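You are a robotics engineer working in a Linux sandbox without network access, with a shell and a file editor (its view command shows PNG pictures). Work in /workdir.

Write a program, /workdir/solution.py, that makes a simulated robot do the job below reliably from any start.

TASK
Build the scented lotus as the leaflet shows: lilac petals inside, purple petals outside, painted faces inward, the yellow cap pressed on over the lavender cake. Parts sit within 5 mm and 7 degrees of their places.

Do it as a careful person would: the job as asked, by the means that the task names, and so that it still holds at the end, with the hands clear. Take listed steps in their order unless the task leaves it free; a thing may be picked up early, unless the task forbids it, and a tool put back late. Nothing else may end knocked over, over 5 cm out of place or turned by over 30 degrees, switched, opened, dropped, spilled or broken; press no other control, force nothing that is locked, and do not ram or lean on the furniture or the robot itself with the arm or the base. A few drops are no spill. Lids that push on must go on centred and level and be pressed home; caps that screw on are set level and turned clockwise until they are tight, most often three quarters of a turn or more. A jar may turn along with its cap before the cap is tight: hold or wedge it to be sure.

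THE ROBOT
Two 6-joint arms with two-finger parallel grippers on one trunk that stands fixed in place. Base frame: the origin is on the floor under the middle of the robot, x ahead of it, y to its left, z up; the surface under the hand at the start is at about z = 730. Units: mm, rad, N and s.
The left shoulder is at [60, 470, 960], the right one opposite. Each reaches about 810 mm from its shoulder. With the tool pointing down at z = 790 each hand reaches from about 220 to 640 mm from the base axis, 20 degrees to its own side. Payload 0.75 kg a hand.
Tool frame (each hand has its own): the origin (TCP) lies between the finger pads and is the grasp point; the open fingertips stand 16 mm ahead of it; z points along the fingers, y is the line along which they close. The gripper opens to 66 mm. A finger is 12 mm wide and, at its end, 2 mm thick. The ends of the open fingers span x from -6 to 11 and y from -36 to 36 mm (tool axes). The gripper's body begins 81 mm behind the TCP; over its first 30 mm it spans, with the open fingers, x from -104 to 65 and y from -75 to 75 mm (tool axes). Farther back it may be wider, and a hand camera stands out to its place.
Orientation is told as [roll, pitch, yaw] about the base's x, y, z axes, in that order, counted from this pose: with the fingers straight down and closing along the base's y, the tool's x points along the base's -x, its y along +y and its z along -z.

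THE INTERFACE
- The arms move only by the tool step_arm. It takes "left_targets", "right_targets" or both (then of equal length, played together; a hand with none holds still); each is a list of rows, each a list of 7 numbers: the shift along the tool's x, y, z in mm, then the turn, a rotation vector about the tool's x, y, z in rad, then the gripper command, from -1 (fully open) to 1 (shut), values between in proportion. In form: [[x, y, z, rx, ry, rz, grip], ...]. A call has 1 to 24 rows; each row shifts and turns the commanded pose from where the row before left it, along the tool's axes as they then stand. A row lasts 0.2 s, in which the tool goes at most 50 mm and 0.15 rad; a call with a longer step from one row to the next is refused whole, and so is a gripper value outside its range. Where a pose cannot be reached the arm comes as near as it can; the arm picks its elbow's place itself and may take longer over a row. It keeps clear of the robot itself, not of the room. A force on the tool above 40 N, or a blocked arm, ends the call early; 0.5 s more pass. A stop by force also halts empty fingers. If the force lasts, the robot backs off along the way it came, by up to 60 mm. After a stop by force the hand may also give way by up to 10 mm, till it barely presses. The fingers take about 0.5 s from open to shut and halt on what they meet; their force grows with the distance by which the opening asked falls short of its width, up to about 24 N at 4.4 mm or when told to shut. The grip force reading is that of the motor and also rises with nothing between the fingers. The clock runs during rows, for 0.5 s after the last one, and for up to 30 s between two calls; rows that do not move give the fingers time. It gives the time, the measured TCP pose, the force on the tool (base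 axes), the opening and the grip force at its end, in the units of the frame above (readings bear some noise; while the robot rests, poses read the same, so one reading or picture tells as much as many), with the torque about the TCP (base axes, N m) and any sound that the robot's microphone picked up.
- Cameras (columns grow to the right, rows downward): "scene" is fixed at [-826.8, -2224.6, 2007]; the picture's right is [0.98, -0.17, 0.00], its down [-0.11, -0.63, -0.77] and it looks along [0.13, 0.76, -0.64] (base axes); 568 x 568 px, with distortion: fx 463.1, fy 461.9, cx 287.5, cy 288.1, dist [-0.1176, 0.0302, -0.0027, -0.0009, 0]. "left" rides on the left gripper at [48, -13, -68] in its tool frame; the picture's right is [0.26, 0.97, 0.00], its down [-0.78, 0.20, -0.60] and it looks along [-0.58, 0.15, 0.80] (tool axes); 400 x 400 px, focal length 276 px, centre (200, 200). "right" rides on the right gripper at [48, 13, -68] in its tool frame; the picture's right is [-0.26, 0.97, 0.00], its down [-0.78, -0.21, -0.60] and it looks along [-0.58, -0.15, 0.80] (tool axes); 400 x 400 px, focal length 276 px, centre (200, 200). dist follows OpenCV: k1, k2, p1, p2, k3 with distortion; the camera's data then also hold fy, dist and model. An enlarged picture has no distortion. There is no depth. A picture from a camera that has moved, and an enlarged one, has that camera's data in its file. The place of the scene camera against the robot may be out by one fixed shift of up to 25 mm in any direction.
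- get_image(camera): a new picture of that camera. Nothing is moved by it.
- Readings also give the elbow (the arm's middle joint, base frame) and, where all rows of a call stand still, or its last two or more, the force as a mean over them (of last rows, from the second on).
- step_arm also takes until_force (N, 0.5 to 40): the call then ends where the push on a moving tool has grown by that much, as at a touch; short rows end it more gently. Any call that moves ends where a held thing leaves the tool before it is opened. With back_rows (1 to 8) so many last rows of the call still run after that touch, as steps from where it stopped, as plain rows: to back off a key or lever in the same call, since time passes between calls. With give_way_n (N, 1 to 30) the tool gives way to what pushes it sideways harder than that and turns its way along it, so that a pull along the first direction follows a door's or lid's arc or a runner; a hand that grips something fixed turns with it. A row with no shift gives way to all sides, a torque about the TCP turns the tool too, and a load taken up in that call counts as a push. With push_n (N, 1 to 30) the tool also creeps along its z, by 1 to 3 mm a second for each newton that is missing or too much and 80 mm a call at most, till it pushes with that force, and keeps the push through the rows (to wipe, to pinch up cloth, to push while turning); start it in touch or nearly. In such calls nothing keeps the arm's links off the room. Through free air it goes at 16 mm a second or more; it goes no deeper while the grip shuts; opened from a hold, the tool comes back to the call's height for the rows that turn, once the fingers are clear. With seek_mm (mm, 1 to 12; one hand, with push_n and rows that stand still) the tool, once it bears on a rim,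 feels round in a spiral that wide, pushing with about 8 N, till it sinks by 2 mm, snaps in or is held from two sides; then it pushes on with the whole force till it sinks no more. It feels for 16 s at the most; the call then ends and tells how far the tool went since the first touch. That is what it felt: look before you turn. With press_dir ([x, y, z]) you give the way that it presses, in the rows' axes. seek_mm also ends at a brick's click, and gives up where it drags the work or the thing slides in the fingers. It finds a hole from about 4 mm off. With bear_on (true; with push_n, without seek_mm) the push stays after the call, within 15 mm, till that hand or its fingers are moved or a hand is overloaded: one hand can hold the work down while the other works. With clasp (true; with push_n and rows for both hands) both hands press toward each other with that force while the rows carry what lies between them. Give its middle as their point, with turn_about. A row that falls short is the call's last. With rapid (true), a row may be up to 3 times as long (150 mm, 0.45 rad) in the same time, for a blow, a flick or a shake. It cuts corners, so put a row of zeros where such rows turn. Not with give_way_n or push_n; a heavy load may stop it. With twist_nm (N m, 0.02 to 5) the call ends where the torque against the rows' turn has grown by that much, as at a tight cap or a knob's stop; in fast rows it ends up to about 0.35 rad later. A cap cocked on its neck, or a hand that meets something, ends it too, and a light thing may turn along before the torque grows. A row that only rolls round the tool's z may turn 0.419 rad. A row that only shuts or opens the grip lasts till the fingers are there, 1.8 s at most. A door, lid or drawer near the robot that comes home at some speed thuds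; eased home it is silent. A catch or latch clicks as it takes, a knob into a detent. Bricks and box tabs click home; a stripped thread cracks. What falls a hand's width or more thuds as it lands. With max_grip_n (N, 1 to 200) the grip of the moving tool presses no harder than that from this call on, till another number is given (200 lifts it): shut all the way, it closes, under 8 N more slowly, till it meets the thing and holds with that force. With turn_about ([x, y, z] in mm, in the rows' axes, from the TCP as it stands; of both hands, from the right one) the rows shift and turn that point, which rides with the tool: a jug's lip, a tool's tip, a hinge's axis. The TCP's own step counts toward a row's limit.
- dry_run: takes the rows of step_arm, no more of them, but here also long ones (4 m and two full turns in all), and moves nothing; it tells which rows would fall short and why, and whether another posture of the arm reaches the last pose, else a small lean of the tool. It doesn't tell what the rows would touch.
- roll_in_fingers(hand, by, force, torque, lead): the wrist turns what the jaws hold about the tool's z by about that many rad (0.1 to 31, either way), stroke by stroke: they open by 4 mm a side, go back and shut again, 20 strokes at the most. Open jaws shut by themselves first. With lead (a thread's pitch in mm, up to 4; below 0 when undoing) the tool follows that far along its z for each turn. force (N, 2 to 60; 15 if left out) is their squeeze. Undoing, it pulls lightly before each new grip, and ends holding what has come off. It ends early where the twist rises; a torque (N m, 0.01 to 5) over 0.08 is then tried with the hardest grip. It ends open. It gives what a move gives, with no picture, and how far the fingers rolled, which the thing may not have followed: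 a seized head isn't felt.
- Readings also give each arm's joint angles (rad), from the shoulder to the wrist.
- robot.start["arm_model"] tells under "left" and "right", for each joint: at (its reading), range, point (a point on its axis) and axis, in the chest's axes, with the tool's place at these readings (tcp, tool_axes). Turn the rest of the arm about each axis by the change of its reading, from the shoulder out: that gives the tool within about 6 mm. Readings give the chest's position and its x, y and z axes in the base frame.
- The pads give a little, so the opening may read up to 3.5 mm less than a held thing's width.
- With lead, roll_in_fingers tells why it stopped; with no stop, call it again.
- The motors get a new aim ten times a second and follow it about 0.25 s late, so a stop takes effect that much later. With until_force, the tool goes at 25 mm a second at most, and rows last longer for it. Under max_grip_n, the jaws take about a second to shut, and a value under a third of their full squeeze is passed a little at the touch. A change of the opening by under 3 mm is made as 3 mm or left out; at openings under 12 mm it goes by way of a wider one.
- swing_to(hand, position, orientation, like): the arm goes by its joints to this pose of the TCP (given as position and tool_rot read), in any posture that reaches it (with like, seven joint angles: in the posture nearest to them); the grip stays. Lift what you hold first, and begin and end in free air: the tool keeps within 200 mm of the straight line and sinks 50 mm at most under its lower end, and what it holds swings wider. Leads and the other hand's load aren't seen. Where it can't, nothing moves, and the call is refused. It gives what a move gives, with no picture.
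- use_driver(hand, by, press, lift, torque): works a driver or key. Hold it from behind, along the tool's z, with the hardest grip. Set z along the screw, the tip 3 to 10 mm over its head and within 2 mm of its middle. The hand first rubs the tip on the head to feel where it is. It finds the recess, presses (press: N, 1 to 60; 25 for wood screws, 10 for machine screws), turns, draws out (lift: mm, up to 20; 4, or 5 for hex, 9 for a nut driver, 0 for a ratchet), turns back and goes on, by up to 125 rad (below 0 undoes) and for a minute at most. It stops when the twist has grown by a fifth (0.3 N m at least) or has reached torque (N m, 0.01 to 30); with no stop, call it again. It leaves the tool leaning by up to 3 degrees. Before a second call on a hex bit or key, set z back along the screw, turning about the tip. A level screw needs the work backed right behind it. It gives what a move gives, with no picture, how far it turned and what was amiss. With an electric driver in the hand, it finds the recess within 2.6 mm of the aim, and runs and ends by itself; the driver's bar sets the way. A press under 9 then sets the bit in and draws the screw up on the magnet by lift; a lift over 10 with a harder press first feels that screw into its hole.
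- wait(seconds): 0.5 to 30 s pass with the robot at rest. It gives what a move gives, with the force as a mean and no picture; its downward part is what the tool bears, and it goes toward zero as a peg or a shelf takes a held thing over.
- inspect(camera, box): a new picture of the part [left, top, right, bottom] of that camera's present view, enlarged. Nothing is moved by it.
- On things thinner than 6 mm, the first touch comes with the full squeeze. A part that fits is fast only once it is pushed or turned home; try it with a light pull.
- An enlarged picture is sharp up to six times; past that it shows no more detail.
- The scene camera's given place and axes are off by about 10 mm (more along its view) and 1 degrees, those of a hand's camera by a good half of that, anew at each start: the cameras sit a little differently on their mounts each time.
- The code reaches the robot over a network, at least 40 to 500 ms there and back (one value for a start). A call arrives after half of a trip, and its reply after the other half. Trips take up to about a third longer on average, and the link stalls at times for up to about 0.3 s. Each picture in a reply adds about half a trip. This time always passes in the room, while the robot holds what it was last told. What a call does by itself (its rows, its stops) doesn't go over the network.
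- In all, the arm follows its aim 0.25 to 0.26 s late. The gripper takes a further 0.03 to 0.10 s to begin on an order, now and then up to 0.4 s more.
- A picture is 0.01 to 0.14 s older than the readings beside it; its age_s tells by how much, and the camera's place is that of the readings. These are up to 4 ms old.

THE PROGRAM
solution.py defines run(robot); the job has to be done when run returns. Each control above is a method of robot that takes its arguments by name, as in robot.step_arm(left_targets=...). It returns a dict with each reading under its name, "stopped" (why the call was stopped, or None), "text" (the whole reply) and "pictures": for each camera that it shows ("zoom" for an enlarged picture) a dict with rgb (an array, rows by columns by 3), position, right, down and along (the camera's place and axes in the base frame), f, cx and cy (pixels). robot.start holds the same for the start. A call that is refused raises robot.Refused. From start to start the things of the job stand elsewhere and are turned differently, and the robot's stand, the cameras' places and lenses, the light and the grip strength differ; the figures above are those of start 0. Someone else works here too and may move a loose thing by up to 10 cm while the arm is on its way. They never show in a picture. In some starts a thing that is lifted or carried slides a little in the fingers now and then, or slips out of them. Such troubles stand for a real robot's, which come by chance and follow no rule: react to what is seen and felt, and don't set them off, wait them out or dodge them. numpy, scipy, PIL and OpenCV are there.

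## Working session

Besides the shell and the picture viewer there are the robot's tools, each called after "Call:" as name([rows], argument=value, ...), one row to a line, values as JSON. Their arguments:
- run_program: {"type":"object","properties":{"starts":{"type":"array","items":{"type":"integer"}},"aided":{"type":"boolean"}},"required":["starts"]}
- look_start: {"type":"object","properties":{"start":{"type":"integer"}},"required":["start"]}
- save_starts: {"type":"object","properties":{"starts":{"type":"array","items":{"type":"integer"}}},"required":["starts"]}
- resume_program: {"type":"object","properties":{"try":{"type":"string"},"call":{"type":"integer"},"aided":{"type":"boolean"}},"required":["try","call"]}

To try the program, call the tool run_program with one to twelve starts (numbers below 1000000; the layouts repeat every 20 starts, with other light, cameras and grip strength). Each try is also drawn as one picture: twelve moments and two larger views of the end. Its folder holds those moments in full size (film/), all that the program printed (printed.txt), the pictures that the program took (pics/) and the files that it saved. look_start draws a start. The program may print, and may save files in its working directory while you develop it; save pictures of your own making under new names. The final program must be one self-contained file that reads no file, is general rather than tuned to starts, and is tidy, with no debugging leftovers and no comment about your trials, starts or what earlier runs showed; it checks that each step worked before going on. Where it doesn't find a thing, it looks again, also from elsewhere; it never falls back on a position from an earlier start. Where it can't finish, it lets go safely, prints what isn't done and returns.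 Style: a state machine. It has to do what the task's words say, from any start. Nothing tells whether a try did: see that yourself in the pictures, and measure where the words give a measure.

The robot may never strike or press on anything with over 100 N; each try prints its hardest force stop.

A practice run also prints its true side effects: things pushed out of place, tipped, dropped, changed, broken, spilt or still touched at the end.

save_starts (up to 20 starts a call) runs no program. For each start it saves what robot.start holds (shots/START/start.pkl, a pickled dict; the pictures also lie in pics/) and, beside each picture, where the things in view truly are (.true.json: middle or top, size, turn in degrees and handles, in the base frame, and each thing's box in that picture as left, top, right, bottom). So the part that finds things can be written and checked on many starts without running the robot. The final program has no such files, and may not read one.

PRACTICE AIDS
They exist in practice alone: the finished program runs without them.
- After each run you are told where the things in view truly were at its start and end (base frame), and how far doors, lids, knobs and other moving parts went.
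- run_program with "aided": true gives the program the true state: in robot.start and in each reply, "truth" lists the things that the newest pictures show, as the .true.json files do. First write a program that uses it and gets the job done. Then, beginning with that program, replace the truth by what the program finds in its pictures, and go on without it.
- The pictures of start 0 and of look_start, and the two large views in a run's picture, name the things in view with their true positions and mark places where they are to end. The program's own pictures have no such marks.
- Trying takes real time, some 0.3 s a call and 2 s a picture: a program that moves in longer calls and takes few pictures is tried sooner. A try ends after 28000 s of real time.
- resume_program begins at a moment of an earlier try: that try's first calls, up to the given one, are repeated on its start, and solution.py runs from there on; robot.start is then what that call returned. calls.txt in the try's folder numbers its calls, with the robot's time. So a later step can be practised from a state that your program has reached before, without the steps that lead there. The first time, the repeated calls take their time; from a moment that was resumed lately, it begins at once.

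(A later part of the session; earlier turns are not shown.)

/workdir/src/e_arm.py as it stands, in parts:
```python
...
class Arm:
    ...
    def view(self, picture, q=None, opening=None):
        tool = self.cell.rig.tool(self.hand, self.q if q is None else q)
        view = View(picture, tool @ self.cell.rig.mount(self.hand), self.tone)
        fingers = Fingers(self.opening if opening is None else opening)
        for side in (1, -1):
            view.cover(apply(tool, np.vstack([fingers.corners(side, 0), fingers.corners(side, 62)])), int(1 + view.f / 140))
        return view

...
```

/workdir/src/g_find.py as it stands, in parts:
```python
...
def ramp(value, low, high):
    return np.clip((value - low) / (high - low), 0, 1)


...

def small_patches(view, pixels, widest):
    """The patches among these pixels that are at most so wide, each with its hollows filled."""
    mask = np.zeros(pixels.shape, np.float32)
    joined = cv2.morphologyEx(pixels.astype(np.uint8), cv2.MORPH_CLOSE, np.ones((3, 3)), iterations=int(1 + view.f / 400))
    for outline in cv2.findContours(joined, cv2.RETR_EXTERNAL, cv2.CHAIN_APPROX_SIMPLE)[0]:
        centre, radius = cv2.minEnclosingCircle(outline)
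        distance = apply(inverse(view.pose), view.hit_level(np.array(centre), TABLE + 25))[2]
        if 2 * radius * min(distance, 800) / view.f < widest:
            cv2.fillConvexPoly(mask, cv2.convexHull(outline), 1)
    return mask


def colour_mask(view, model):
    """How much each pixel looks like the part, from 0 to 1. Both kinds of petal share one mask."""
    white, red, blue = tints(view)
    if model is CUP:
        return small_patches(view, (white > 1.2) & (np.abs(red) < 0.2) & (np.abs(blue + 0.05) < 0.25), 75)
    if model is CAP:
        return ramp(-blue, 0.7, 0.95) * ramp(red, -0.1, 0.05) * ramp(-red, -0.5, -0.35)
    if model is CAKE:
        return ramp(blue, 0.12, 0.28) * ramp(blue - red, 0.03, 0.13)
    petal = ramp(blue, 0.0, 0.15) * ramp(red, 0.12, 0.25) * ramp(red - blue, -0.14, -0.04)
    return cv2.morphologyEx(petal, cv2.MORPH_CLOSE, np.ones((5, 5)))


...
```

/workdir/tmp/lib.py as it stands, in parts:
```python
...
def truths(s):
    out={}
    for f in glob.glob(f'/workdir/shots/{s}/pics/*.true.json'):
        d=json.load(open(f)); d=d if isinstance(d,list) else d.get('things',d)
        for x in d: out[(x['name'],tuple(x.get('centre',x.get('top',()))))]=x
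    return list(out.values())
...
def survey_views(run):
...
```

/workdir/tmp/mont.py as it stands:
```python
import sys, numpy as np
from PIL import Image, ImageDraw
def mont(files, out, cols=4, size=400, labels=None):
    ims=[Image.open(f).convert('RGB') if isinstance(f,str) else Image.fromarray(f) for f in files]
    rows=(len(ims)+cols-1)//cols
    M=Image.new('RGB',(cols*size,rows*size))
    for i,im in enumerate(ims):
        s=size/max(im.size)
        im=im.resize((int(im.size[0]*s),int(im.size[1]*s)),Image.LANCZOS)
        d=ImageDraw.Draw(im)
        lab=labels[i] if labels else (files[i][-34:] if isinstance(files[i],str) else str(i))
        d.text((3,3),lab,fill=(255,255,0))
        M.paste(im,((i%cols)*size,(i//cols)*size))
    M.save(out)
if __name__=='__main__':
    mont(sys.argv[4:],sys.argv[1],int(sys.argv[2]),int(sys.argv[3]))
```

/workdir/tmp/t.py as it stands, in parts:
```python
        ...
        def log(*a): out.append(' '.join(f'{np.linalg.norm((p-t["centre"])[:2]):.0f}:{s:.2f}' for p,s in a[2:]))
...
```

```bash
cd /workdir && cat src/j_job.py src/x_dbg.py tmp/lib.py tmp/extra.py tmp/tr.py
```

```text
# ----------------------------------------------------------- state machine

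ORDER = [CUP, CAKE, CAP] + [LILAC] * 5 + [PURPLE] * 5
KEEP_OUT = np.array([[205, y, z] for y in range(-260, 261, 20) for z in range(0, 261, 20)])


class Job:
    """Each state is a method that does one thing, checks it and returns the next state."""

    def __init__(self, robot):
        self.cell = Cell(robot)
        self.home = None
        self.turned, self.axle = 0.0, 55.0
        self.part = self.seat = self.grasp = self.held = self.seen = self.spot = None
        self.setbacks = self.steps = 0
        self.active = None

    def run(self):
        state = self.calibrate
        while state:
            log("STATE", state.__name__)
            self.steps += 1
            if self.steps > 400:
                return
            try:
                state = state()
            except Setback as setback:
                print("Setback:", str(setback)[:110], log("SETBACK", setback))
                self.setbacks += 1
                self.lost, state = isinstance(setback, Lost), self.recover if self.setbacks < 6 else None

    @property
    def arm(self):
        return self.grasp.arm

    @property
    def handling(self):
        return HANDLING[self.part.model]

    def rest(self, arm):
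        q = arm.joints_for(shift(270, -SIDE[arm.hand] * 330, 1090) @ DOWN)
        if np.abs(q - arm.q).max() > 0.05:
            arm.go(q)

    # ----- getting to know the scene

    def calibrate(self):
        cell, start = self.cell, self.cell.reading
        for arm in cell.arms.values():
            arm.anchor()
            calibrate_mount(arm, start["pictures"][arm.hand])
        centre, _ = spot_base([arm.view(start["pictures"][hand]) for hand, arm in cell.arms.items()], cell.rig.level)
        self.shots = []
        for arm in cell.arms.values():
            towards = heading(SHOULDER[arm.hand] - centre)
            for aside, elevation, distance in ((0, 68, 300), (45, 55, 340), (-40, 60, 320)):
                sides = [(towards + rad(aside * f), rad(elevation - e), distance + 4 * e) for f in (1, 0.7, 0.4) for e in (0, 8, 14)]
                if arm.face(centre + 25 * Z, sides):
                    self.shoot(arm)
                    calibrate_on_base(arm, arm.view(self.shots[-1][3]))
                    centre = cell.rig.base()[:3, 3]
            self.rest(arm)
        cell.base = self.home = cell.rig.base()
        for arm in cell.arms.values():
            arm.tone = board_tone([view for view, shot in zip(self.views(), self.shots) if shot[0] is arm], cell.base)
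        cell.fixtures.append(cell.base[:3, 3] + KEEP_OUT)
        return self.survey

    def shoot(self, arm):
        self.shots.append((arm, arm.q, arm.opening, self.cell.robot.get_image(camera=arm.hand)["pictures"][arm.hand]))

    def views(self):
        return [arm.view(picture, q, opening) for arm, q, opening, picture in self.shots]

    def survey(self):
        cell, centre = self.cell, self.cell.base[:3, 3]
        for arm in cell.arms.values():
            side = -SIDE[arm.hand]
            for x, y, azimuth, elevation, distance in ((-70, 270, 185, 70, 420), (-40, 300, 145, 55, 420), (10, 280, 225, 52, 400)):
                sides = [(side * rad(azimuth), rad(elevation - e), distance - d) for e in (0, 6, 12) for d in (0, 40, 80)]
                if arm.face(centre + [x, side * y, 35], sides):
                    self.shoot(arm)
            self.rest(arm)
        views, grid = self.views(), floor_grid(centre, (320, 620))
        cell.parts = [Part(model, find_round(cell, views, model, grid)) for model in SEATS]
        petals = find_petals(cell, views, grid)
        for model in (LILAC, PURPLE):
            for _, pose in [petal for petal in petals if petal[0] is model][:5]:
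                cell.parts.append(Part(model, pose, len(cell.holders)))
                cell.holders.append(level_pose(pose, cell.rig.level))
        log("parts", *[(p.model.name[:3], p.place[:3, 3].round(), round(heading(p.place[:, 0]) * 57)) for p in cell.parts if p.place is not None])
        cell.unseen = 0.0
        return self.choose

    # ----- what comes next

    def socket_plan(self, model):
        """The socket that takes the next petal of this kind, and the turn of the base that brings it to hand."""
        cell = self.cell
        done = sum(part.model is model for part in cell.built())
        middle = np.mean([part.place[:3, 3] for part in cell.parts if part.model is model and part.seat is None], 0)
        shoulder = min(SHOULDER.values(), key=lambda s: np.linalg.norm(s - middle))
        handy = max(range(model is PURPLE, 10, 2), key=lambda k: (self.home @ BASE.sockets[k])[:2, 0] @ unit((shoulder - self.home[:3, 3])[:2]) /
                    BASE.sockets[k][2, 2])
        steps = done if model is LILAC else 4 - done
        return (handy + 2 * steps) % 10, -rad(72) * steps

    def empty_outer_sockets(self):
        seats = [part.seat for part in self.cell.built()]
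        return [k for k in range(1, 10, 2) if not any(np.allclose(seat, petal_seat(k)) for seat in seats)]

    def choose(self):
        cell = self.cell
        done = len(cell.built())
        if done == len(ORDER):
            return self.finish
        model = ORDER[done]
        loose = [part for part in cell.parts if part.model is model and part.seat is None]
        self.part = min(loose, key=lambda part: np.linalg.norm(part.place[:2, 3]))
        if model in SEATS:
            self.seat = SEATS[model]
            return self.plan
        socket, turn_wanted = self.socket_plan(model)
        self.seat = petal_seat(socket)
        self.turn_left = turn_wanted - self.base_turn()
        return self.turn_base if abs(self.turn_left) > rad(12) else self.plan

    def base_turn(self):
        """How far the base stands turned from its first pose, whole turns included."""
        self.turned += wrap(heading(self.cell.base[:, 0]) - heading(self.home[:, 0]) - self.turned)
        return self.turned

    def plan(self):
        cell, part = self.cell, self.part
        planner = round_grasps if part.model in SEATS else petal_grasps
        self.spot, grasps = None, planner(cell, part, cell.base @ self.seat)
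        if not grasps and part.model in SEATS:
            for self.spot in free_spots(cell):
                place, part.place = part.place, self.spot
                onward = planner(cell, part, cell.base @ self.seat)
                part.place = place
                grasps = onward and planner(cell, part, self.spot)
                if grasps:
                    break
        if not grasps:
            raise Setback(f"no arm can get at the {part.model.name}")
        self.grasp = grasps[0]
        log("grasp", self.arm.hand, self.grasp.grip[:3, 2], self.grasp.take * 57.3, self.grasp.put * 57.3, self.grasp.cost)
        self.rest(self.arm.other)
        return self.approach

    # ----- turning the base

    def turn_base(self):
        cell = self.cell
        strokes = base_strokes(cell, self.empty_outer_sockets(), self.home[:3, 3], self.turn_left, self.axle)
        if not strokes:
            raise Setback("no arm can turn the base")
        stroke, arm = strokes[0], strokes[0].arm
        log("stroke", arm.hand, stroke.grip[:3, 2], stroke.grip[:3, 0], stroke.cost)
        self.rest(arm.other)
        self.active = arm
        arm.anchor()
        arm.set_opening(SOCKET_OPENING)
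        arm.go(arm.joints_for(cell.base @ stroke.grip @ shift(0, 0, -40)))
        planned = cell.base
        seen = sight_base(arm, [arm.look()])
        arm.slide(seen @ stroke.grip, 8)
        arm.settle(seen @ stroke.grip, PAD, (1.5, 2.5, 2.5))
        arm.shut(200)
        width = arm.opening
        if abs(width - 2 * BASE.HALF_SOCKET[1]) > 3:
            raise Setback("the socket is not between the fingers")
        grip, correction = inverse(seen) @ arm.pose, seen @ inverse(planned)
        for leg in stroke.legs:
            way = (leg[-1] @ grip)[:3, 3] - (leg[-2] @ grip)[:3, 3]
            drag = BASE_DRAG * unit(way) * min(1, np.linalg.norm(way)) * (leg is stroke.legs[0] or leg is stroke.legs[-1])
            arm.follow([arm.joints_near(correction @ pose @ grip, apply(pose @ grip, PAD)) for pose in leg], force=drag, point=PAD)
            cell.base = level_pose(arm.pose @ inverse(grip), cell.rig.level)
            log("leg", arm.opening, gap(correction @ leg[-1] @ grip, arm.pose) * [1, 1, 1, 57, 57, 57], cell.reading[arm.hand + "_wrist_force"], cell.reading[arm.hand + "_torque"])
            if abs(arm.opening - width) > 1.8:
                self.axle = min(self.axle + 10, 75)
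                break
        arm.relax()
        arm.set_opening(SOCKET_OPENING)
        arm.slide(arm.pose @ shift(0, 0, -40), pivot=PAD)
        sight_base(arm, [arm.look()], loose=10)
        log("base now", gap(self.home, cell.base) * [1, 1, 1, 57.3, 57.3, 57.3])
        return self.choose

    # ----- taking a part

    def take_poses(self):
        """The tool's pose just clear of the part and its pose on the part."""
        arm, part = self.arm, self.part
        tool = upright(part.place) @ turn(Z, self.grasp.take) @ self.grasp.grip
        if part.model in SEATS:
            return tool @ shift(0, 0, -45), tool
        foot = apply(part.place, 10 * Z)
        tool = arm.nearest(about(foot, 0.4 * swing(Z, part.place[:3, 2])) @ tool, foot)
        over_tip = apply(part.place, (part.model.length + 20) * Z)
        return arm.nearest(shift(*over_tip - apply(tool, PAD)) @ tool, over_tip), tool

    def approach(self):
        arm, part, cell = self.arm, self.part, self.cell
        self.active = arm
        arm.anchor()
        arm.set_opening(self.handling.opening)
        above = self.take_poses()[0]
        arm.go(arm.joints_for(above))
        if part.model in SEATS:
            fit, seat = sight_loose(cell, [arm.look()], part, part.place, 5), np.eye(4)
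        else:
            fit, seat = sight_stand(cell, [arm.look()], part)
        log("loose", fit.match, fit.count, gap(part.place, fit.pose @ seat) * [1, 1, 1, 57, 57, 57])
        if fit.match < 0.6:
            raise Lost(f"the {part.model.name} is not where it was")
        part.place = fit.pose @ seat
        if part.holder is not None:
            cell.holders[part.holder] = level_pose(fit.pose, cell.rig.level)
        return self.take

    def take(self):
        arm, part, handling = self.arm, self.part, self.handling
        foot = apply(inverse(self.grasp.grip), 10 * Z)
        above, goal = self.take_poses()
        if np.linalg.norm(apply(above, PAD) - apply(arm.pose, PAD)) > 3:
            arm.slide(above, 8, PAD)
        arm.slide(goal, 10, PAD)
        arm.settle(goal, PAD, (1.5, 1.5, 1.0) if part.model in SEATS else (2, 2, 2))
        arm.shut(handling.squeeze)
        log("grip", arm.opening, self.cell.reading[arm.hand + "_grasp_force"])
        if not self.holding():
            raise Setback(f"the {part.model.name} is not between the fingers")
        self.held = inverse(self.grasp.grip) if part.model not in SEATS else inverse(arm.pose) @ part.place @ turn(Z, self.grasp.take)
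        self.held[1, 3] = 0
        arm.load, part.place = apply(self.held, part.model.points), None
        arm.slide(lifted(arm.pose, 32), 5, foot)
        return self.set_down if self.spot is not None else self.carry

    def holding(self):
        width = self.handling.width
        return max(width - 5, 1.2) < self.arm.opening < width + 4

    # ----- putting it in

    def tool_over(self, seat, height):
        """The tool pose at which the held part stands so high over a seat."""
        target = seat @ shift(0, 0, height)
        if self.part.model in SEATS:
            planned = target @ turn(Z, self.grasp.put) @ self.grasp.grip @ self.held
            target = frame(rotation(swing(planned[:3, 2], target[:3, 2])) @ planned[:3, :3], target[:3, 3])
        return target @ inverse(self.held)

    def offset(self):
        """The held part's pose against its seat."""
        return inverse(self.seen @ self.seat) @ self.arm.pose @ self.held

    def carry(self):
        self.seen = self.cell.base
        self.arm.go(self.arm.joints_for(self.hover()))
        return self.align

    def measure(self):
        arm, model = self.arm, self.part.model
        if not self.holding():
            raise Lost(f"the {model.name} has slipped out")
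        foot = apply(arm.pose @ self.held, np.array([[x, y, z] for x in (-20, 20) for y in (-20, 20) for z in (-12, 28)]))
        views = [arm.look(), arm.zoom(foot)]
        held = sight_held(arm, views, model, self.held)
        if held is None:
            raise Lost(f"the {model.name} does not show in the hand")
        self.held, arm.load = held, apply(held, model.points)
        self.seen = sight_base(arm, views, [(model, arm.pose @ held)])

    def hover(self):
        return self.tool_over(self.seen @ self.seat, self.handling.travel + 16)

    def align(self):
        self.measure()
        move = gap(self.arm.pose @ self.held, self.hover() @ self.held)
        log("offset", self.offset()[:3, 3], move[3:] * 57)
        if np.linalg.norm(move[:3]) > 8 or np.linalg.norm(move[3:]) > rad(4):
            self.arm.slide(self.hover(), 5)
            return self.align
        return self.enter

    def lower(self, *heights, force=0.0):
        """Takes the held part through these heights over its seat; tells the height that it has reached."""
        arm, seat = self.arm, self.seen @ self.seat
        stops = [arm.pose, *(self.tool_over(seat, height) for height in heights)]
        lines = [arm.line(a, b, 5.5) for a, b in zip(stops, stops[1:])]
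        if None in lines:
            raise Setback(f"the {arm.hand} arm cannot reach the place of the {self.part.model.name}")
        arm.follow(sum(lines, []), force=-force * seat[:3, 2], point=self.held[:3, 3])
        log("lower", heights[-1], force, self.offset()[:3, 3], seat[:3, :3].T @ self.cell.reading[arm.hand + "_wrist_force"], arm.opening, self.cell.reading.get("heard"))
        return self.offset()[2, 3]

    def enter(self):
        travel = self.handling.travel
        if self.lower(travel + 8, max(travel - 7, 0)) > travel - 2.5:
            return self.back_off
        return self.press

    def back_off(self):
        self.arm.slide(lifted(self.arm.pose, 6), 6)
        self.arm.slide(self.hover(), 6)
        return self.align

    def press(self):
        handling, cap = self.handling, self.part.model is CAP
        for force in range(0, handling.push + 1, 4):
            height = self.lower(-2 if handling.push else -0.5, force=force)
            if cap and "snap" in self.cell.reading.get("heard", ""):
                break
            if height > handling.travel * 0.6 and force:
                return self.back_off
        self.arm.relax()
        return self.release

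    def release(self):
        arm, part, seat = self.arm, self.part, self.seen @ self.seat
        arm.set_opening(self.handling.width + (6 if part.model in SEATS else 10))
        arm.load, part.seat = None, self.seat
        arm.slide(shift(*seat[:3, 2] * (40 if part.model in SEATS else 90)) @ arm.pose, 10, PAD)
        return self.check

    def check(self):
        arm, part, cell = self.arm, self.part, self.cell
        arm.set_opening(66)
        views = [arm.look(), arm.zoom(apply(cell.base @ part.seat, np.array([[x, y, z] for x in (-35, 35) for y in (-35, 35) for z in (0, 50)])))]
        seen = sight_base(arm, views)
        fit = Fit(views, part.model, seen @ part.seat, [1, 1, 5, 0.05, 0.05, 0.03], [3, 2, 1.5, 1, 0.7, 0.5], cell.screen([part], [(BASE, seen)]), 3)
        log("placed", fit.match, fit.count, gap(np.eye(4), inverse(seen @ part.seat) @ fit.pose) * [1, 1, 1, 57, 57, 57])
        return self.choose

    def set_down(self):
        arm, part = self.arm, self.part
        arm.go(arm.joints_for(self.tool_over(self.spot, 25)))
        arm.slide(self.tool_over(self.spot, -1), 4)
        arm.relax()
        arm.set_opening(self.handling.opening)
        arm.load, part.place = None, self.spot
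        arm.slide(lifted(arm.pose, 45))
        return self.plan

    def recover(self):
        arm, cell = self.active, self.cell
        if arm.load is not None and self.holding() and not self.lost:
            arm.slide(lifted(arm.pose, 25), 8, PAD)
            return self.carry
        if arm.load is None and not self.lost:
            arm.set_opening(arm.opening + 10)
            arm.slide(arm.pose @ shift(0, 0, -70), 10, PAD)
            return self.choose
        where = apply(arm.pose, PAD) * [1, 1, 0] + cell.rig.level * Z
        log("LOST at", where, arm.opening, arm.pose[:3, 3])
        arm.look()
        if not self.holding():
            arm.load = None
            arm.set_opening(66)
        arm.slide(lifted(arm.pose, 40), 10, PAD)
        towards = heading(SHOULDER[arm.hand] - where)
        for aside, elevation, distance in ((0, 75, 330), (45, 60, 340), (-40, 60, 340)):
            sides = [(towards + rad(aside * f), rad(elevation - e), distance + 4 * e) for f in (1, 0.7, 0.4) for e in (0, 8, 14)]
            if arm.face(where, sides):
                self.shoot(arm)
        return None

    def finish(self):
        for arm in self.cell.arms.values():
            self.rest(arm)


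def run(robot):
    Job(robot).run()
import pickle as _pk, time as _tm
class Recorder:
    def __init__(s,r): s.r=r; s.start=r.start; s.Refused=r.Refused; s.log=[('start',{},s.strip(r.start))]
    def strip(s,x):
        x=dict(x)
        if 'pictures' in x: x['pictures']={k:{a:b for a,b in v.items() if a!='rgb'} for k,v in x['pictures'].items()}
        return x
    def __getattr__(s,n):
        def f(**k):
            try: x=getattr(s.r,n)(**k)
            except s.Refused as e: s.log.append((n,k,{'refused':str(e)})); raise
            s.log.append((n,k,s.strip(x))); return x
        return f
np.set_printoptions(precision=1,suppress=True,linewidth=200)
LINES=[]; SNAP={}; G={}
def _f(x):
    if isinstance(x,(float,np.floating)): return f'{x:.2f}'
    if isinstance(x,tuple): return '('+' '.join(map(_f,x))+')'
    return str(x)
def log(*a):
    rec,job=G['rec'],G['job']; n=len(rec.log)-1
    if a[0]=='STATE':
        keep={k:v for k,v in job.__dict__.items() if k!='shots'}; r=job.cell.robot; rd=job.cell.reading; job.cell.robot=None; job.cell.reading=rec.strip(rd)
        SNAP[n,a[1]]=_pk.dumps(_plain(keep)); job.cell.robot=r; job.cell.reading=rd
        a=('==',a[1],job.part.model.name if job.part else '',f"t={job.cell.reading['time']:.0f}")
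    LINES.append(f'{n} '+' '.join(map(_f,a)))
_MODELS={m.name:m for m in (CUP,CAKE,CAP,LILAC,PURPLE)}
def _plain(x,memo=None):
    memo={} if memo is None else memo
    if isinstance(x,(Petal,Round)): return ('@model',x.name)
    if isinstance(x,dict): return {k:_plain(v,memo) for k,v in x.items()}
    if isinstance(x,(list,tuple)): return type(x)(_plain(v,memo) for v in x)
    if type(x).__name__ in ('Cell','Arm','Rig','Part','Grasp','Stroke'):
        if id(x) in memo: return ('@ref',memo[id(x)])
        k=memo[id(x)]=len(memo); return ('@obj',type(x).__name__,k,_plain(x.__dict__,memo))
    return x
def _alive(x,memo):
    if isinstance(x,tuple) and x and isinstance(x[0],str):
        if x[0]=='@model': return _MODELS[x[1]]
        if x[0]=='@ref': return memo[x[1]]
        if x[0]=='@obj':
            o=memo[x[2]]=object.__new__(globals()[x[1]]); o.__dict__.update(_alive(x[3],memo)); return o
    if isinstance(x,dict): return {k:_alive(v,memo) for k,v in x.items()}
    if isinstance(x,(list,tuple)): return type(x)(_alive(v,memo) for v in x)
    return x
PULL=False; RESUME=None
MOVES=[]
_follow=Arm.follow
def _logged(a,path,*x,**k):
    q0,c0,s0=a.q,a.command,a.strain; _follow(a,path,*x,**k)
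    MOVES.append(dict(n=len(G['rec'].log)-1,hand=a.hand,q0=q0,c0=c0,s0=s0,path=np.array(path),c1=a.command,q1=a.q,s1=a.strain,state=list(SNAP)[-1][1],trim=a.trim.copy(),load=a.load is not None))
Arm.follow=_logged
def run(robot):
    rec=Recorder(robot); job=Job(rec); G.update(rec=rec,job=job)
    try:
        if RESUME:
            import base64,zlib
            job.__dict__.update(_alive(_pk.loads(zlib.decompress(base64.b64decode(RESUME[1]))),{})); job.cell.robot=rec; job.shots=[]
            job.calibrate=getattr(job,RESUME[0])
        job.run()
    except Exception:
        import traceback; traceback.print_exc(); LINES.append(traceback.format_exc())
    finally:
        _pk.dump(rec.log,open('log.pkl','wb')); _pk.dump(MOVES,open('moves.pkl','wb')); _pk.dump(SNAP,open('snap.pkl','wb')); open('trace.txt','w').write('\n'.join(LINES)+'\n')
        print('last:',LINES[-1][-200:],'built',len(job.cell.built()))
import pickle,sys,glob,json,os
sys.path.insert(0,'/workdir/tmp')
from mont import mont
for n in sorted(glob.glob('/workdir/src/[a-w]_*.py')): exec(compile(open(n).read(),n,'exec'))
np.set_printoptions(precision=2,suppress=True,linewidth=200)
def load(run):
    L=pickle.load(open(f'/workdir/runs/{run}/log.pkl','rb'))
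    F=sorted([f for f in glob.glob(f'/workdir/runs/{run}/pics/*.png') if not os.path.basename(f).startswith('000_')],key=lambda f:int(os.path.basename(f).split('_')[0])); k=0
    for i,(n,a,r) in enumerate(L):
        for cam,P in r.get('pictures',{}).items():
            if i==0: P['file']=f'/workdir/runs/{run}/pics/000_{cam}.png'
            elif k<len(F): P['file']=F[k]; k+=1
    return L
def pic(run,L,i,cam=None):
    P=L[i][2]['pictures']; cam=cam or list(P)[0]; P=dict(P[cam])
    P['rgb']=cv2.imread(P['file'])[...,::-1].copy(); return P
def draw(view,items,z=2,gain=1.3):
    im=cv2.resize(np.clip(view.rgb*gain,0,255).astype(np.uint8),None,fx=z,fy=z,interpolation=cv2.INTER_CUBIC)
    for k,(model,pose) in enumerate(items):
        P=apply(pose,model if isinstance(model,np.ndarray) else model.edges(apply(inverse(pose),view.eye))[:,:3])
        for u in (view.project(P)+.5)*z-.5:
            if abs(u).max()<5000: cv2.circle(im,tuple((u*16).astype(int)),20,[(255,0,0),(0,255,255),(255,255,0)][k%3],-1,cv2.LINE_AA,4)
    return im
class FakeRobot:
    class Refused(Exception): pass
    def __init__(s,start): s.start=start
def truths(s):
    out={}
    for f in glob.glob(f'/workdir/shots/{s}/pics/*.true.json'):
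        d=json.load(open(f)); d=d if isinstance(d,list) else d.get('things',d)
        for x in d: out[(x['name'],tuple(x.get('centre',x.get('top',()))))]=x
    return list(out.values())
def reading_at(L,i):
    while 'left_position' not in L[i][2]: i-=1
    return L[i][2]
def cell_at(L,rig,i):
    c=Cell(FakeRobot(reading_at(L,i))); c.rig.__dict__.update(rig); return c
def idx(L,num):
    return [i for i,(n,a,r) in enumerate(L) if i and any(int(os.path.basename(P['file']).split('_')[0])==num for P in r.get('pictures',{}).values())][0]
def view_at(run,L,rig,i):
    c=cell_at(L,rig,i); a=c.arms[L[i][1]['camera']]; return a,a.view(pic(run,L,i))
def p6(T): return np.r_[T[:3,3],rotation_vector(T[:3,:3])*57.3]
def texts(run,a,b):
    L=load(run); base={'stopped','text','time','pictures','chest position','chest axes','taken','truth'}
    for i in range(a,min(b,len(L))):
        r=L[i][2]; x={k:v for k,v in r.items() if k not in base and not k.startswith(('left','right')) and 'times;' not in k}
        extra=[l for l in r.get('text','').split('\n') if not l.startswith(('left','right','time','chest','taken')) and 'nlarged' not in l]
        if x or r.get('stopped') or extra: print(i,L[i][0],r.get('stopped'),x,extra)
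def show(run,nums,out='tmp/m.png',cols=4,size=400):
    F=[f for n in nums for f in sorted(glob.glob(f'/workdir/runs/{run}/pics/{n:03d}_*.png'))]
    mont(F,out,cols,size,[os.path.basename(f) for f in F])
def show(run,nums,out='tmp/m.png',cols=4,size=400):
    L=load(run); F=[(n,P['file']) for n in nums for P in L[n][2].get('pictures',{}).values()]
    mont([f for _,f in F],out,cols,size,[str(n) for n,_ in F])
exec(open('/workdir/src/x_dbg.py').read().split('PULL=False')[0].replace('def log(','def _log(').replace('precision=1','precision=2'))
def log(*a):
    if VERB: print(*map(_f,a))
VERB=False
def job_at(run,i,L=None):
    S=pickle.load(open(f'/workdir/runs/{run}/snap.pkl','rb')); k=[k for k in S if k[0]<i][-1]
    j=object.__new__(Job); j.__dict__.update(_alive(pickle.loads(S[k]),{})); j.cell.reading=reading_at(L or load(run),i); return j
def job_view(run,L,j,i): return j.cell.arms[L[i][1]['camera']].view(pic(run,L,i))
def survey_views(run):
    L=load(run); S=pickle.load(open(f'/workdir/runs/{run}/snap.pkl','rb')); K=list(S); b=K[2][0] if len(K)>2 else len(L)-1
    j=job_at(run,K[1][0]+1,L); vs=[]
    for i in range(1,b+1):
        if L[i][0]=='get_image': j.cell.reading=reading_at(L,i); vs.append(job_view(run,L,j,i))
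    T={}
    for i in range(b+1):
        for t in L[i][2].get('truth',[]): T[t['name'],tuple(np.round(np.array(t['centre'])/8))]=t
    return j,vs,list(T.values())
def choose(self):
    cell=self.cell
    for model,arm in ((LILAC,cell.arms['left']),(PURPLE,cell.arms['right'])):
        ps=sorted([p for p in cell.parts if p.model is model],key=lambda p:p.place[0,3])
        for p in ps[2:3]+ps[4:5]:
            c=apply(p.place,model.length*.55*Z)
            if arm.face(c,[(rad(180+a),rad(e),d) for e in (25,32,40) for a in (0,20*SIDE[arm.hand],-20*SIDE[arm.hand]) for d in (200,230,260)]):
                log('pet',model.name,p.place[:3,3]); log('STATE','shot'); arm.look(); arm.zoom(apply(p.place,model.points),6)
                for lo,hi in ((0,45),(35,80)): arm.zoom(apply(p.place,model.points[lo:hi]),6)
        self.rest(arm)
Job.choose=choose
exec(open('/workdir/tmp/lib.py').read())
run,name=sys.argv[1],sys.argv[2]; a,b=int(sys.argv[3]),int(sys.argv[4])
L=load(run)
for i in range(a,min(b,len(L))):
    r=L[i][2]; T=[t for t in r.get('truth',[]) if name in t['name']]
    if r.get('pictures') or r.get('heard') or r.get('stopped'): print(i,L[i][0],r.get('heard',''),r.get('stopped') or '',[(t.get('centre'),t.get('yaw'),t.get('tilt')) for t in T])
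```

```bash
cd /workdir && ls runs start0/pics shots/9 shots/9/pics && cat shots/9/pics/000_scene.true.json | head -c 2500; cat tmp/t.py tmp/t2.py tmp/plan1.py tmp/mont.py
```

```text
runs:
002_start1
003_start0
004_start0
005_start0
006_start0
006_start1
006_start26
007_start0
008_start0
009_start1
009_start14
009_start15
009_start17
010_start15
011_start1
012_start1
012_start6
013_start0
013_start1
013_start6
014_start0
014_start6
015_start0
015_start6
016_start0
017_start0
018_start0
018_start5
018_start6
019_start102
019_start103
019_start104
019_start107
019_start108
019_start109
019_start110
019_start111
019_start112
019_start113
020_start104

shots/9:
pics
start.pkl

shots/9/pics:
000_left.json
000_left.png
000_left.true.json
000_right.json
000_right.png
000_right.true.json
000_scene.json
000_scene.png
000_scene.true.json

start0/pics:
000_left.json
000_left.png
000_right.json
000_right.png
000_scene.json
000_scene.png
{"time_s": 0.0, "things": [{"name": "scent cup", "centre": [399.0, 386.0, 752.0], "size": [42.0, 42.0, 26.0], "yaw": 84.0, "tilt": 0, "foot_top_z": [739.0, 765.0], "box": [383, 126, 390, 134]}, {"name": "lavender cake", "centre": [495.0, 474.0, 745.0], "size": [30.0, 30.0, 30.0], "yaw": -6.0, "tilt": 90, "foot_top_z": [725.0, 765.0], "box": [393, 118, 398, 124]}, {"name": "lilac petal", "centre": [358.0, 255.0, 810.0], "size": [43.0, 4.0, 134.0], "yaw": -90.0, "tilt": 2, "foot_top_z": [743.0, 877.0], "box": [386, 127, 393, 144]}, {"name": "lilac petal", "centre": [418.0, 292.0, 810.0], "size": [43.0, 4.0, 134.0], "yaw": -90.0, "tilt": 2, "foot_top_z": [743.0, 877.0], "box": [393, 122, 400, 139]}, {"name": "lilac petal", "centre": [478.0, 329.0, 810.0], "size": [43.0, 4.0, 134.0], "yaw": -90.0, "tilt": 2, "foot_top_z": [743.0, 877.0], "box": [400,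 117, 407, 135]}, {"name": "lilac petal", "centre": [538.0, 366.0, 810.0], "size": [43.0, 4.0, 134.0], "yaw": -90.0, "tilt": 2, "foot_top_z": [743.0, 877.0], "box": [406, 113, 414, 130]}, {"name": "lilac petal", "centre": [598.0, 403.0, 810.0], "size": [43.0, 4.0, 134.0], "yaw": -90.0, "tilt": 2, "foot_top_z": [743.0, 877.0]}, {"name": "purple petal", "centre": [351.0, -195.0, 825.0], "size": [54.0, 4.0, 164.0], "yaw": -90.0, "tilt": 3, "foot_top_z": [743.0, 907.0], "box": [410, 175, 419, 197]}, {"name": "purple petal", "centre": [411.0, -232.0, 825.0], "size": [54.0, 4.0, 164.0], "yaw": -90.0, "tilt": 3, "foot_top_z": [743.0, 907.0], "box": [422, 179, 431, 199]}, {"name": "purple petal", "centre": [471.0, -269.0, 825.0], "size": [54.0, 4.0, 164.0], "yaw": -90.0, "tilt": 3, "foot_top_z": [743.0, 907.0], "box": [434, 183, 444, 203]}, {"name": "purple petal", "centre": [531.0, -306.0, 825.0], "size": [54.0, 4.0, 164.0], "yaw": -90.0, "tilt": 3, "foot_top_z": [743.0, 907.0], "box": [446, 186, 458, 207]}, {"name": "purple petal", "centre": [591.0, -343.0, 825.0], "size": [54.0, 4.0, 164.0], "yaw": -90.0, "tilt": 3, "foot_top_z": [743.0, 907.0], "box": [459, 190, 470, 211]}, {"name": "flower heart cap", "centre": [450.0, -136.0, 754.0], "size": [47.0, 47.0, 30.0], "yaw": 36.0, "tilt": 0, "foot_top_z": [739.0, 769.0], "box": [419, 182, 426, 191]}, {"name": "lotus base", "centre": [515.0, 30.0, 764.0], "size": [184.0, 184.0, 50.0], "yaw": -90.0, "tilt": 0, "foot_top_z": [739.0, 789.0], "box": [408, 153, 438, 177]}, {"name": "grey craft board", "centre": [480.0, 30.0, 744.0], "size": [820.0, 340.0, 29.0], "yaw": -90.0, "tiexec(open('tmp/lib.py').read())
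np.set_printoptions(precision=0)
for run in sorted(glob.glob('runs/019*')):
    run=run[5:]; j,vs,T=survey_views(run); grid=floor_grid(j.cell.base[:3,3],(320,620)); out=[]
    for m,n in ((CUP,'cup'),(CAKE,'cake'),(CAP,'cap')):
        t=[t for t in T if n in t['name']][0]
        def log(*a): out.append(' '.join(f'{np.linalg.norm((p-t["centre"])[:2]):.0f}:{s:.2f}' for p,s in a[2:]))
        round_candidates(vs,m,grid)
    print(run,*out,sep=' | ')
j,vs,T=survey_views('019_start107'); grid=floor_grid(j.cell.base[:3,3],(320,620))
np.set_printoptions(precision=2)
for m,p,s in petal_candidates(vs,grid):
    if m is PURPLE:
        seen=showing(vs,m,p); f=Fit(seen,m,p,[8,8,2,.06,.06,.3],[5,4,3,2,1.5,1],contrast=3); print(p6(p),round(s,2),len(seen),round(f.match,2),p6(f.pose))
exec(open('tmp/lib.py').read())
rows=[]
for run in ('019_start102','019_start108','019_start112','019_start107'):
    j,vs,T=survey_views(run); t=[t for t in T if 'cup' in t['name']][0]; r=[]
    for v in [v for v in vs if v.shows(np.array([t['centre']]))[0]][:4]:
        u=v.project(np.array(t['centre'])).astype(int); im=np.hstack([v.rgb,np.clip(tints(v)[0][...,None]*[150,150,150],0,255)*(1-colour_mask(v,CUP)[...,None]*[0,0,1])])
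        im=np.pad(im,((40,40),(40,40),(0,0)))
        r.append(cv2.resize(np.hstack([im[u[1]:u[1]+80,u[0]+k:u[0]+k+80] for k in (0,400)]).astype(np.uint8),(400,200)))
    rows.append(np.hstack((r+[r[0]*0]*4)[:4]))
cv2.imwrite('tmp/m.png',np.vstack(rows)[...,::-1])
exec(open('/workdir/tmp/lib.py').read())
import time
LAY={0:((455,189),(514,219),(329,-321)),1:((314,340),(349,220),(465,-132)),2:((506,282),(584,333),(472,-75)),3:((288,85),(363,182),(575,-206)),4:((394,392),(509,197),(460,-181)),5:((596,365),(446,266),(382,-109)),6:((518,260),(654,215),(562,186)),7:((329,434),(593,223),(550,-208)),8:((361,367),(593,341),(295,4)),9:((399,386),(495,474),(450,-136)),10:((351,226),(317,29),(563,-154)),11:((347,142),(419,289),(582,-189)),12:((485,452),(498,228),(449,-197)),13:((522,252),(304,-32),(403,-139)),14:((525,261),(730,375),(589,-140)),15:((581,316),(504,431),(477,-169)),16:((353,-134),(539,278),(362,-347)),17:((455,505),(588,440),(313,-8)),18:((362,400),(556,298),(371,-134)),19:((517,263),(400,200),(563,-192))}
OFF={2:(50,50),11:(50,50),5:(0,50),7:(0,50),6:(100,0),14:(100,0),9:(50,0),17:(50,100)}
def mk(s):
    c=Cell(FakeRobot(pickle.load(open('shots/0/start.pkl','rb')))); c.unseen=0
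    o=np.array([*OFF.get(s,(0,0)),0]); c.base=shift(*(o+[465,30,739]))
    c.parts=[Part(m,shift(*p,739)) for m,p in zip((CUP,CAKE,CAP),LAY[s])]
    c.parts+=[Part(LILAC,shift(*(o+[307+60*i,255+37*i,743]))) for i in range(5)]+[Part(PURPLE,shift(*(o+[306+60*i,-195-37*i,743]))) for i in range(5)]
    c.fixtures=[apply(p.place,np.array([[x,y,16] for x in(-8,8) for y in(-16,0,16)])) for p in c.parts[3:]]
    c.fixtures.append(c.base[:3,3]+np.array([[205,y,z] for y in range(-260,261,20) for z in range(0,261,20)]))
    return c
if __name__=='__main__':
  for s in range(20):
    c=mk(s); out=[]; t0=time.time()
    for p in c.parts[:3]:
        g=round_grasps(c,p,c.base@SEATS[p.model])
        if g:
            g=g[0]; q=g.arm.joints_for(p.place@turn(Z,g.take)@g.grip)
            out.append(f'{g.arm.hand[0]} lean {np.degrees(np.arcsin(-g.grip[0,2])):3.0f} take {np.degrees(g.take):3.0f} put {np.degrees(g.put):3.0f} cost {g.cost:.1f} room {g.arm.room([p],HANDLING[p.model].opening,True)(q):2.0f}')
        else: out.append('NONE '+str([len(round_grasps(c,p,x)) for x in free_spots(c)[:2]]))
        p.seat=SEATS[p.model]
    print(s,*out,round(time.time()-t0,1),sep=' | ')
import sys, numpy as np
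from PIL import Image, ImageDraw
def mont(files, out, cols=4, size=400, labels=None):
    ims=[Image.open(f).convert('RGB') if isinstance(f,str) else Image.fromarray(f) for f in files]
    rows=(len(ims)+cols-1)//cols
    M=Image.new('RGB',(cols*size,rows*size))
    for i,im in enumerate(ims):
        s=size/max(im.size)
        im=im.resize((int(im.size[0]*s),int(im.size[1]*s)),Image.LANCZOS)
        d=ImageDraw.Draw(im)
        lab=labels[i] if labels else (files[i][-34:] if isinstance(files[i],str) else str(i))
        d.text((3,3),lab,fill=(255,255,0))
        M.paste(im,((i%cols)*size,(i//cols)*size))
    M.save(out)
if __name__=='__main__':
    mont(sys.argv[4:],sys.argv[1],int(sys.argv[2]),int(sys.argv[3]))
```

View /workdir/start0/pics/000_scene.png

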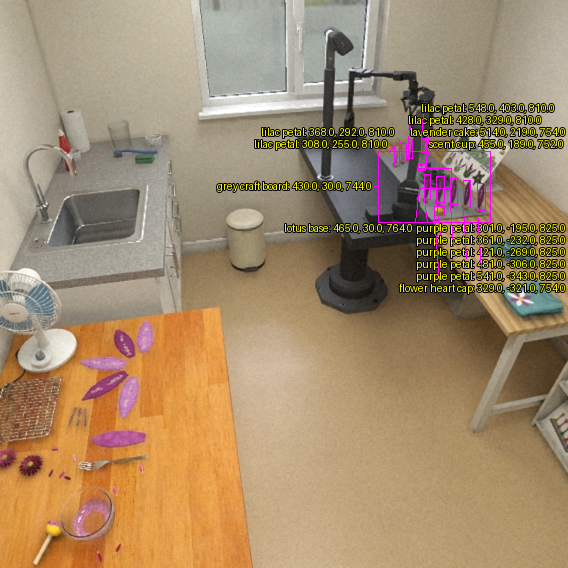

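```bash
cd /workdir && cat > tmp/t3.py <<'E'
exec(open('tmp/lib.py').read())
ims=[]
for run in ('019_start109','019_start112'):
    j,vs,T=survey_views(run); print(run,len(vs))
    ims+= [np.clip(v.rgb*1.2,0,255).astype(np.uint8) for v in (vs[0],vs[6],vs[7],vs[8])]
    for t in T:
        if 'petal' not in t['name']: print({k:v for k,v in t.items() if k!='box'})
mont(ims,'tmp/m.png',4,400)
E
python3 tmp/t3.py; python3 - <<'E'
exec(open('/workdir/tmp/lib.py').read())
for s in range(20):
    T=truths(s); print(s,[(t['name'][-4:],[int(x) for x in t['centre']],t['tilt']) for t in T if t['name'][-3:] in('cup','ake','cap','ase')][:4])
E
```

```text
019_start109 12
{'name': 'scent cup', 'centre': [399.0, 386.0, 752.0], 'size': [42.0, 42.0, 26.0], 'yaw': 84.0, 'tilt': 0, 'foot_top_z': [739.0, 765.0]}
{'name': 'lavender cake', 'centre': [495.0, 474.0, 745.0], 'size': [30.0, 30.0, 30.0], 'yaw': -6.0, 'tilt': 90, 'foot_top_z': [725.0, 765.0]}
{'name': 'flower heart cap', 'centre': [450.0, -136.0, 754.0], 'size': [47.0, 47.0, 30.0], 'yaw': 36.0, 'tilt': 0, 'foot_top_z': [739.0, 769.0]}
{'name': 'grey craft board', 'centre': [480.0, 30.0, 744.0], 'size': [820.0, 340.0, 29.0], 'yaw': -90.0, 'tilt': 0, 'foot_top_z': [730.0, 759.0]}
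{'name': 'lotus base', 'centre': [515.0, 30.0, 764.0], 'size': [184.0, 184.0, 50.0], 'yaw': -90.0, 'tilt': 0, 'foot_top_z': [739.0, 789.0]}
{'name': 'scented lotus leaflet', 'centre': [808.0, 118.0, 863.0], 'size': [420.0, 193.0, 265.0], 'yaw': -95.0, 'tilt': 0, 'foot_top_z': [730.0, 995.0]}
019_start112 12
{'name': 'scent cup', 'centre': [485.0, 452.0, 749.0], 'size': [42.0, 42.0, 26.0], 'yaw': 17.0, 'tilt': 19, 'foot_top_z': [728.0, 769.0]}
{'name': 'lavender cake', 'centre': [498.0, 228.0, 754.0], 'size': [30.0, 30.0, 30.0], 'yaw': -152.0, 'tilt': 0, 'foot_top_z': [739.0, 769.0]}
{'name': 'flower heart cap', 'centre': [449.0, -197.0, 754.0], 'size': [47.0, 47.0, 30.0], 'yaw': 68.0, 'tilt': 0, 'foot_top_z': [739.0, 769.0]}
{'name': 'lotus base', 'centre': [465.0, 30.0, 764.0], 'size': [184.0, 184.0, 50.0], 'yaw': -90.0, 'tilt': 0, 'foot_top_z': [739.0, 789.0]}
{'name': 'grey craft board', 'centre': [430.0, 30.0, 744.0], 'size': [820.0, 340.0, 29.0], 'yaw': -90.0, 'tilt': 0, 'foot_top_z': [730.0, 759.0]}
{'name': 'scented lotus leaflet', 'centre': [764.0, 43.0, 863.0], 'size': [420.0, 193.0, 265.0], 'yaw': -85.0, 'tilt': 0, 'foot_top_z': [730.0, 995.0]}
0 [(' cup', [455, 189, 752], 0), ('cake', [514, 219, 754], 0), (' cap', [329, -321, 754], 0), ('base', [465, 30, 764], 0)]
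1 [(' cup', [314, 340, 752], 0), ('cake', [349, 220, 754], 0), (' cap', [465, -132, 754], 0), ('base', [465, 30, 764], 0)]
2 [(' cup', [506, 282, 752], 0), ('cake', [584, 333, 754], 0), (' cap', [472, -75, 754], 0), ('base', [515, 80, 764], 0)]
3 [(' cup', [288, 85, 752], 0), ('cake', [363, 182, 754], 0), (' cap', [575, -206, 754], 0), ('base', [465, 30, 764], 0)]
4 [(' cup', [394, 392, 752], 0), ('cake', [509, 197, 754], 0), (' cap', [460, -181, 754], 0), ('base', [465, 30, 764], 0)]
5 [(' cup', [596, 365, 752], 0), ('cake', [446, 266, 754], 0), (' cap', [382, -109, 754], 0), ('base', [465, 80, 764], 0)]
6 [(' cup', [518, 260, 752], 0), ('cake', [654, 215, 754], 0), (' cap', [562, 186, 754], 0), ('base', [565, 30, 764], 0)]
7 [(' cup', [329, 434, 752], 0), ('cake', [593, 223, 754], 0), (' cap', [550, -208, 754], 0), ('base', [465, 80, 764], 0)]
8 [(' cup', [361, 367, 752], 0), ('cake', [593, 341, 754], 0), (' cap', [295, 4, 754], 0), ('base', [465, 30, 764], 0)]
9 [(' cup', [399, 386, 752], 0), ('cake', [495, 474, 745], 90), (' cap', [450, -136, 754], 0), ('base', [515, 30, 764], 0)]
10 [(' cup', [351, 226, 752], 0), ('cake', [317, 29, 754], 0), (' cap', [563, -154, 754], 0), ('base', [465, 30, 764], 0)]
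11 [(' cup', [347, 142, 752], 0), ('cake', [419, 289, 754], 0), (' cap', [582, -189, 754], 0), ('base', [515, 80, 764], 0)]
12 [(' cup', [485, 452, 749], 19), ('cake', [498, 228, 754], 0), (' cap', [449, -197, 754], 0), ('base', [465, 30, 764], 0)]
13 [(' cup', [522, 252, 752], 0), ('cake', [304, -32, 754], 0), (' cap', [403, -139, 754], 0), ('base', [465, 30, 764], 0)]
14 [(' cup', [525, 261, 752], 0), ('cake', [730, 375, 745], 90), (' cap', [589, -140, 754], 0), ('base', [565, 30, 764], 0)]
15 [(' cup', [581, 316, 752], 0), ('cake', [504, 431, 754], 0), (' cap', [477, -169, 754], 0), ('base', [465, 30, 764], 0)]
16 [(' cup', [353, -134, 752], 0), ('cake', [539, 278, 754], 0), (' cap', [362, -347, 754], 0), ('base', [465, 30, 764], 0)]
17 [('cake', [588, 440, 754], 0), (' cap', [313, -8, 754], 0), ('base', [515, 130, 764], 0)]
18 [(' cup', [362, 400, 752], 0), ('cake', [556, 298, 754], 0), (' cap', [371, -134, 754], 0), ('base', [465, 30, 764], 0)]
19 [(' cup', [517, 263, 752], 0), (' cap', [563, -192, 754], 0), ('base', [465, 30, 764], 0)]
```

View /workdir/tmp/m.png

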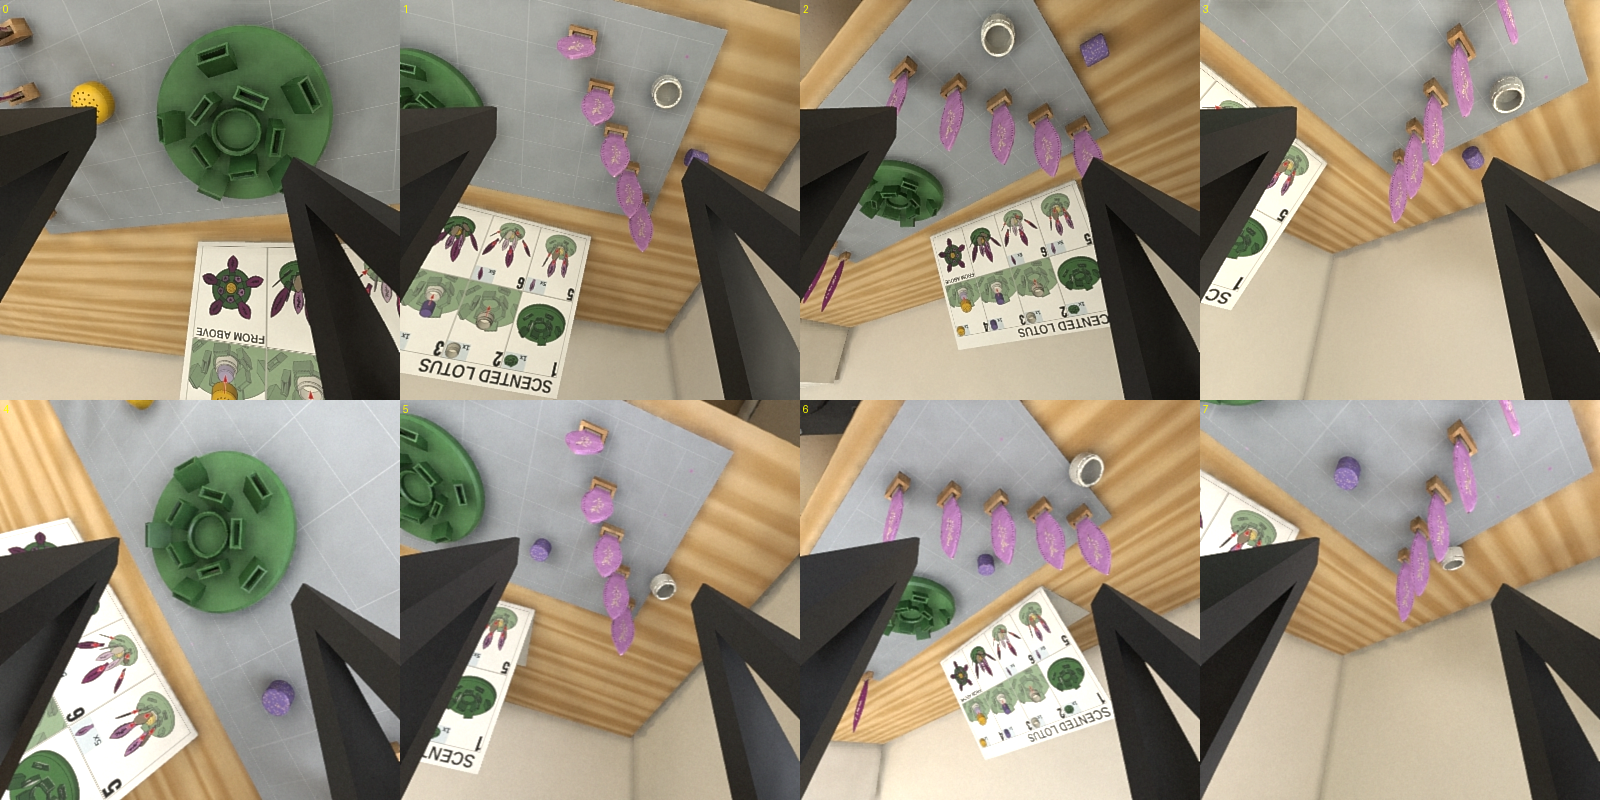

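```bash
cd /workdir && python3 - <<'E'
import re
s=open('src/g_find.py').read()
a=s.index('def small_patches'); b=s.index('def colour_mask')
s=s[:a]+s[b:]
s=s.replace("""        return small_patches(view, (white > 1.2) & (np.abs(red) < 0.2) & (np.abs(blue + 0.05) < 0.25), 75)
""","""        shade = np.clip(128 + 90 * np.log(white), 0, 255).astype(np.uint8)
        standing_out = (shade.astype(np.float32) - cv2.medianBlur(shade, 2 * int(view.f / 7) + 1)) / 90
        neutral = ramp(-np.abs(red - 0.04), -0.2, -0.12) * ramp(-np.abs(blue + 0.08), -0.25, -0.15)
        spread = cv2.GaussianBlur(neutral * ramp(standing_out, 0.06, 0.2) * ramp(white, 0.8, 1.0), (0, 0), view.f / 90)
        return ramp(spread, 0.05, 0.3) * neutral
""")
open('src/g_find.py','w').write(s)
E
python3 tmp/t2.py; sed -i 's/grid=floor_grid(j.cell.base\[:3,3\],(320,620)); out/grid=floor_grid(j.cell.base[:3,3]-[70,0,0],(260,620)); out/' tmp/t.py; python3 tmp/t.py
```

```text
019_start102 | 620:0.73 492:0.67 343:0.56 | 9:0.89 | 11:0.74
019_start103 | 433:0.75 377:0.66 27:0.57 | 1:0.89 | 7:0.91
019_start104 | 756:0.71 300:0.70 343:0.61 | 7:0.93 | 7:0.89
019_start107 | 369:0.69 743:0.56 65:0.55 | 4:0.91 | 11:0.72
019_start108 | 304:0.72 335:0.66 150:0.60 | 10:0.77 | 6:0.73
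019_start109 | 603:0.72 539:0.66 285:0.62 | 10:0.82 | 8:0.87
019_start110 | 292:0.67 263:0.58 587:0.55 | 7:0.83 | 2:0.90
019_start111 | 444:0.72 385:0.71 329:0.53 | 6:0.88 | 5:0.89
019_start112 | 279:0.75 17:0.70 357:0.62 | 6:0.92 | 8:0.87
019_start113 | 467:0.74 453:0.74 135:0.72 | 4:0.83 | 3:0.77
[ 424.8  -214.45  743.78    0.      0.      0.  ] 0.8 3 0.55 [ 429.58 -213.08  748.22    0.66   -3.36   -1.93]
[ 484.8  -250.45  743.78    0.      0.      0.  ] 0.75 3 0.54 [ 490.94 -252.42  749.4    -0.77   -4.25   -0.61]
[ 541.8  -286.45  743.78    0.      0.      0.  ] 0.73 3 0.52 [ 553.18 -293.13  748.16   -3.     -5.18    1.19]
[ 364.8  -175.45  743.78    0.      0.      0.  ] 0.7 3 0.61 [ 369.04 -178.44  748.57   -0.29   -3.11   -1.98]
```

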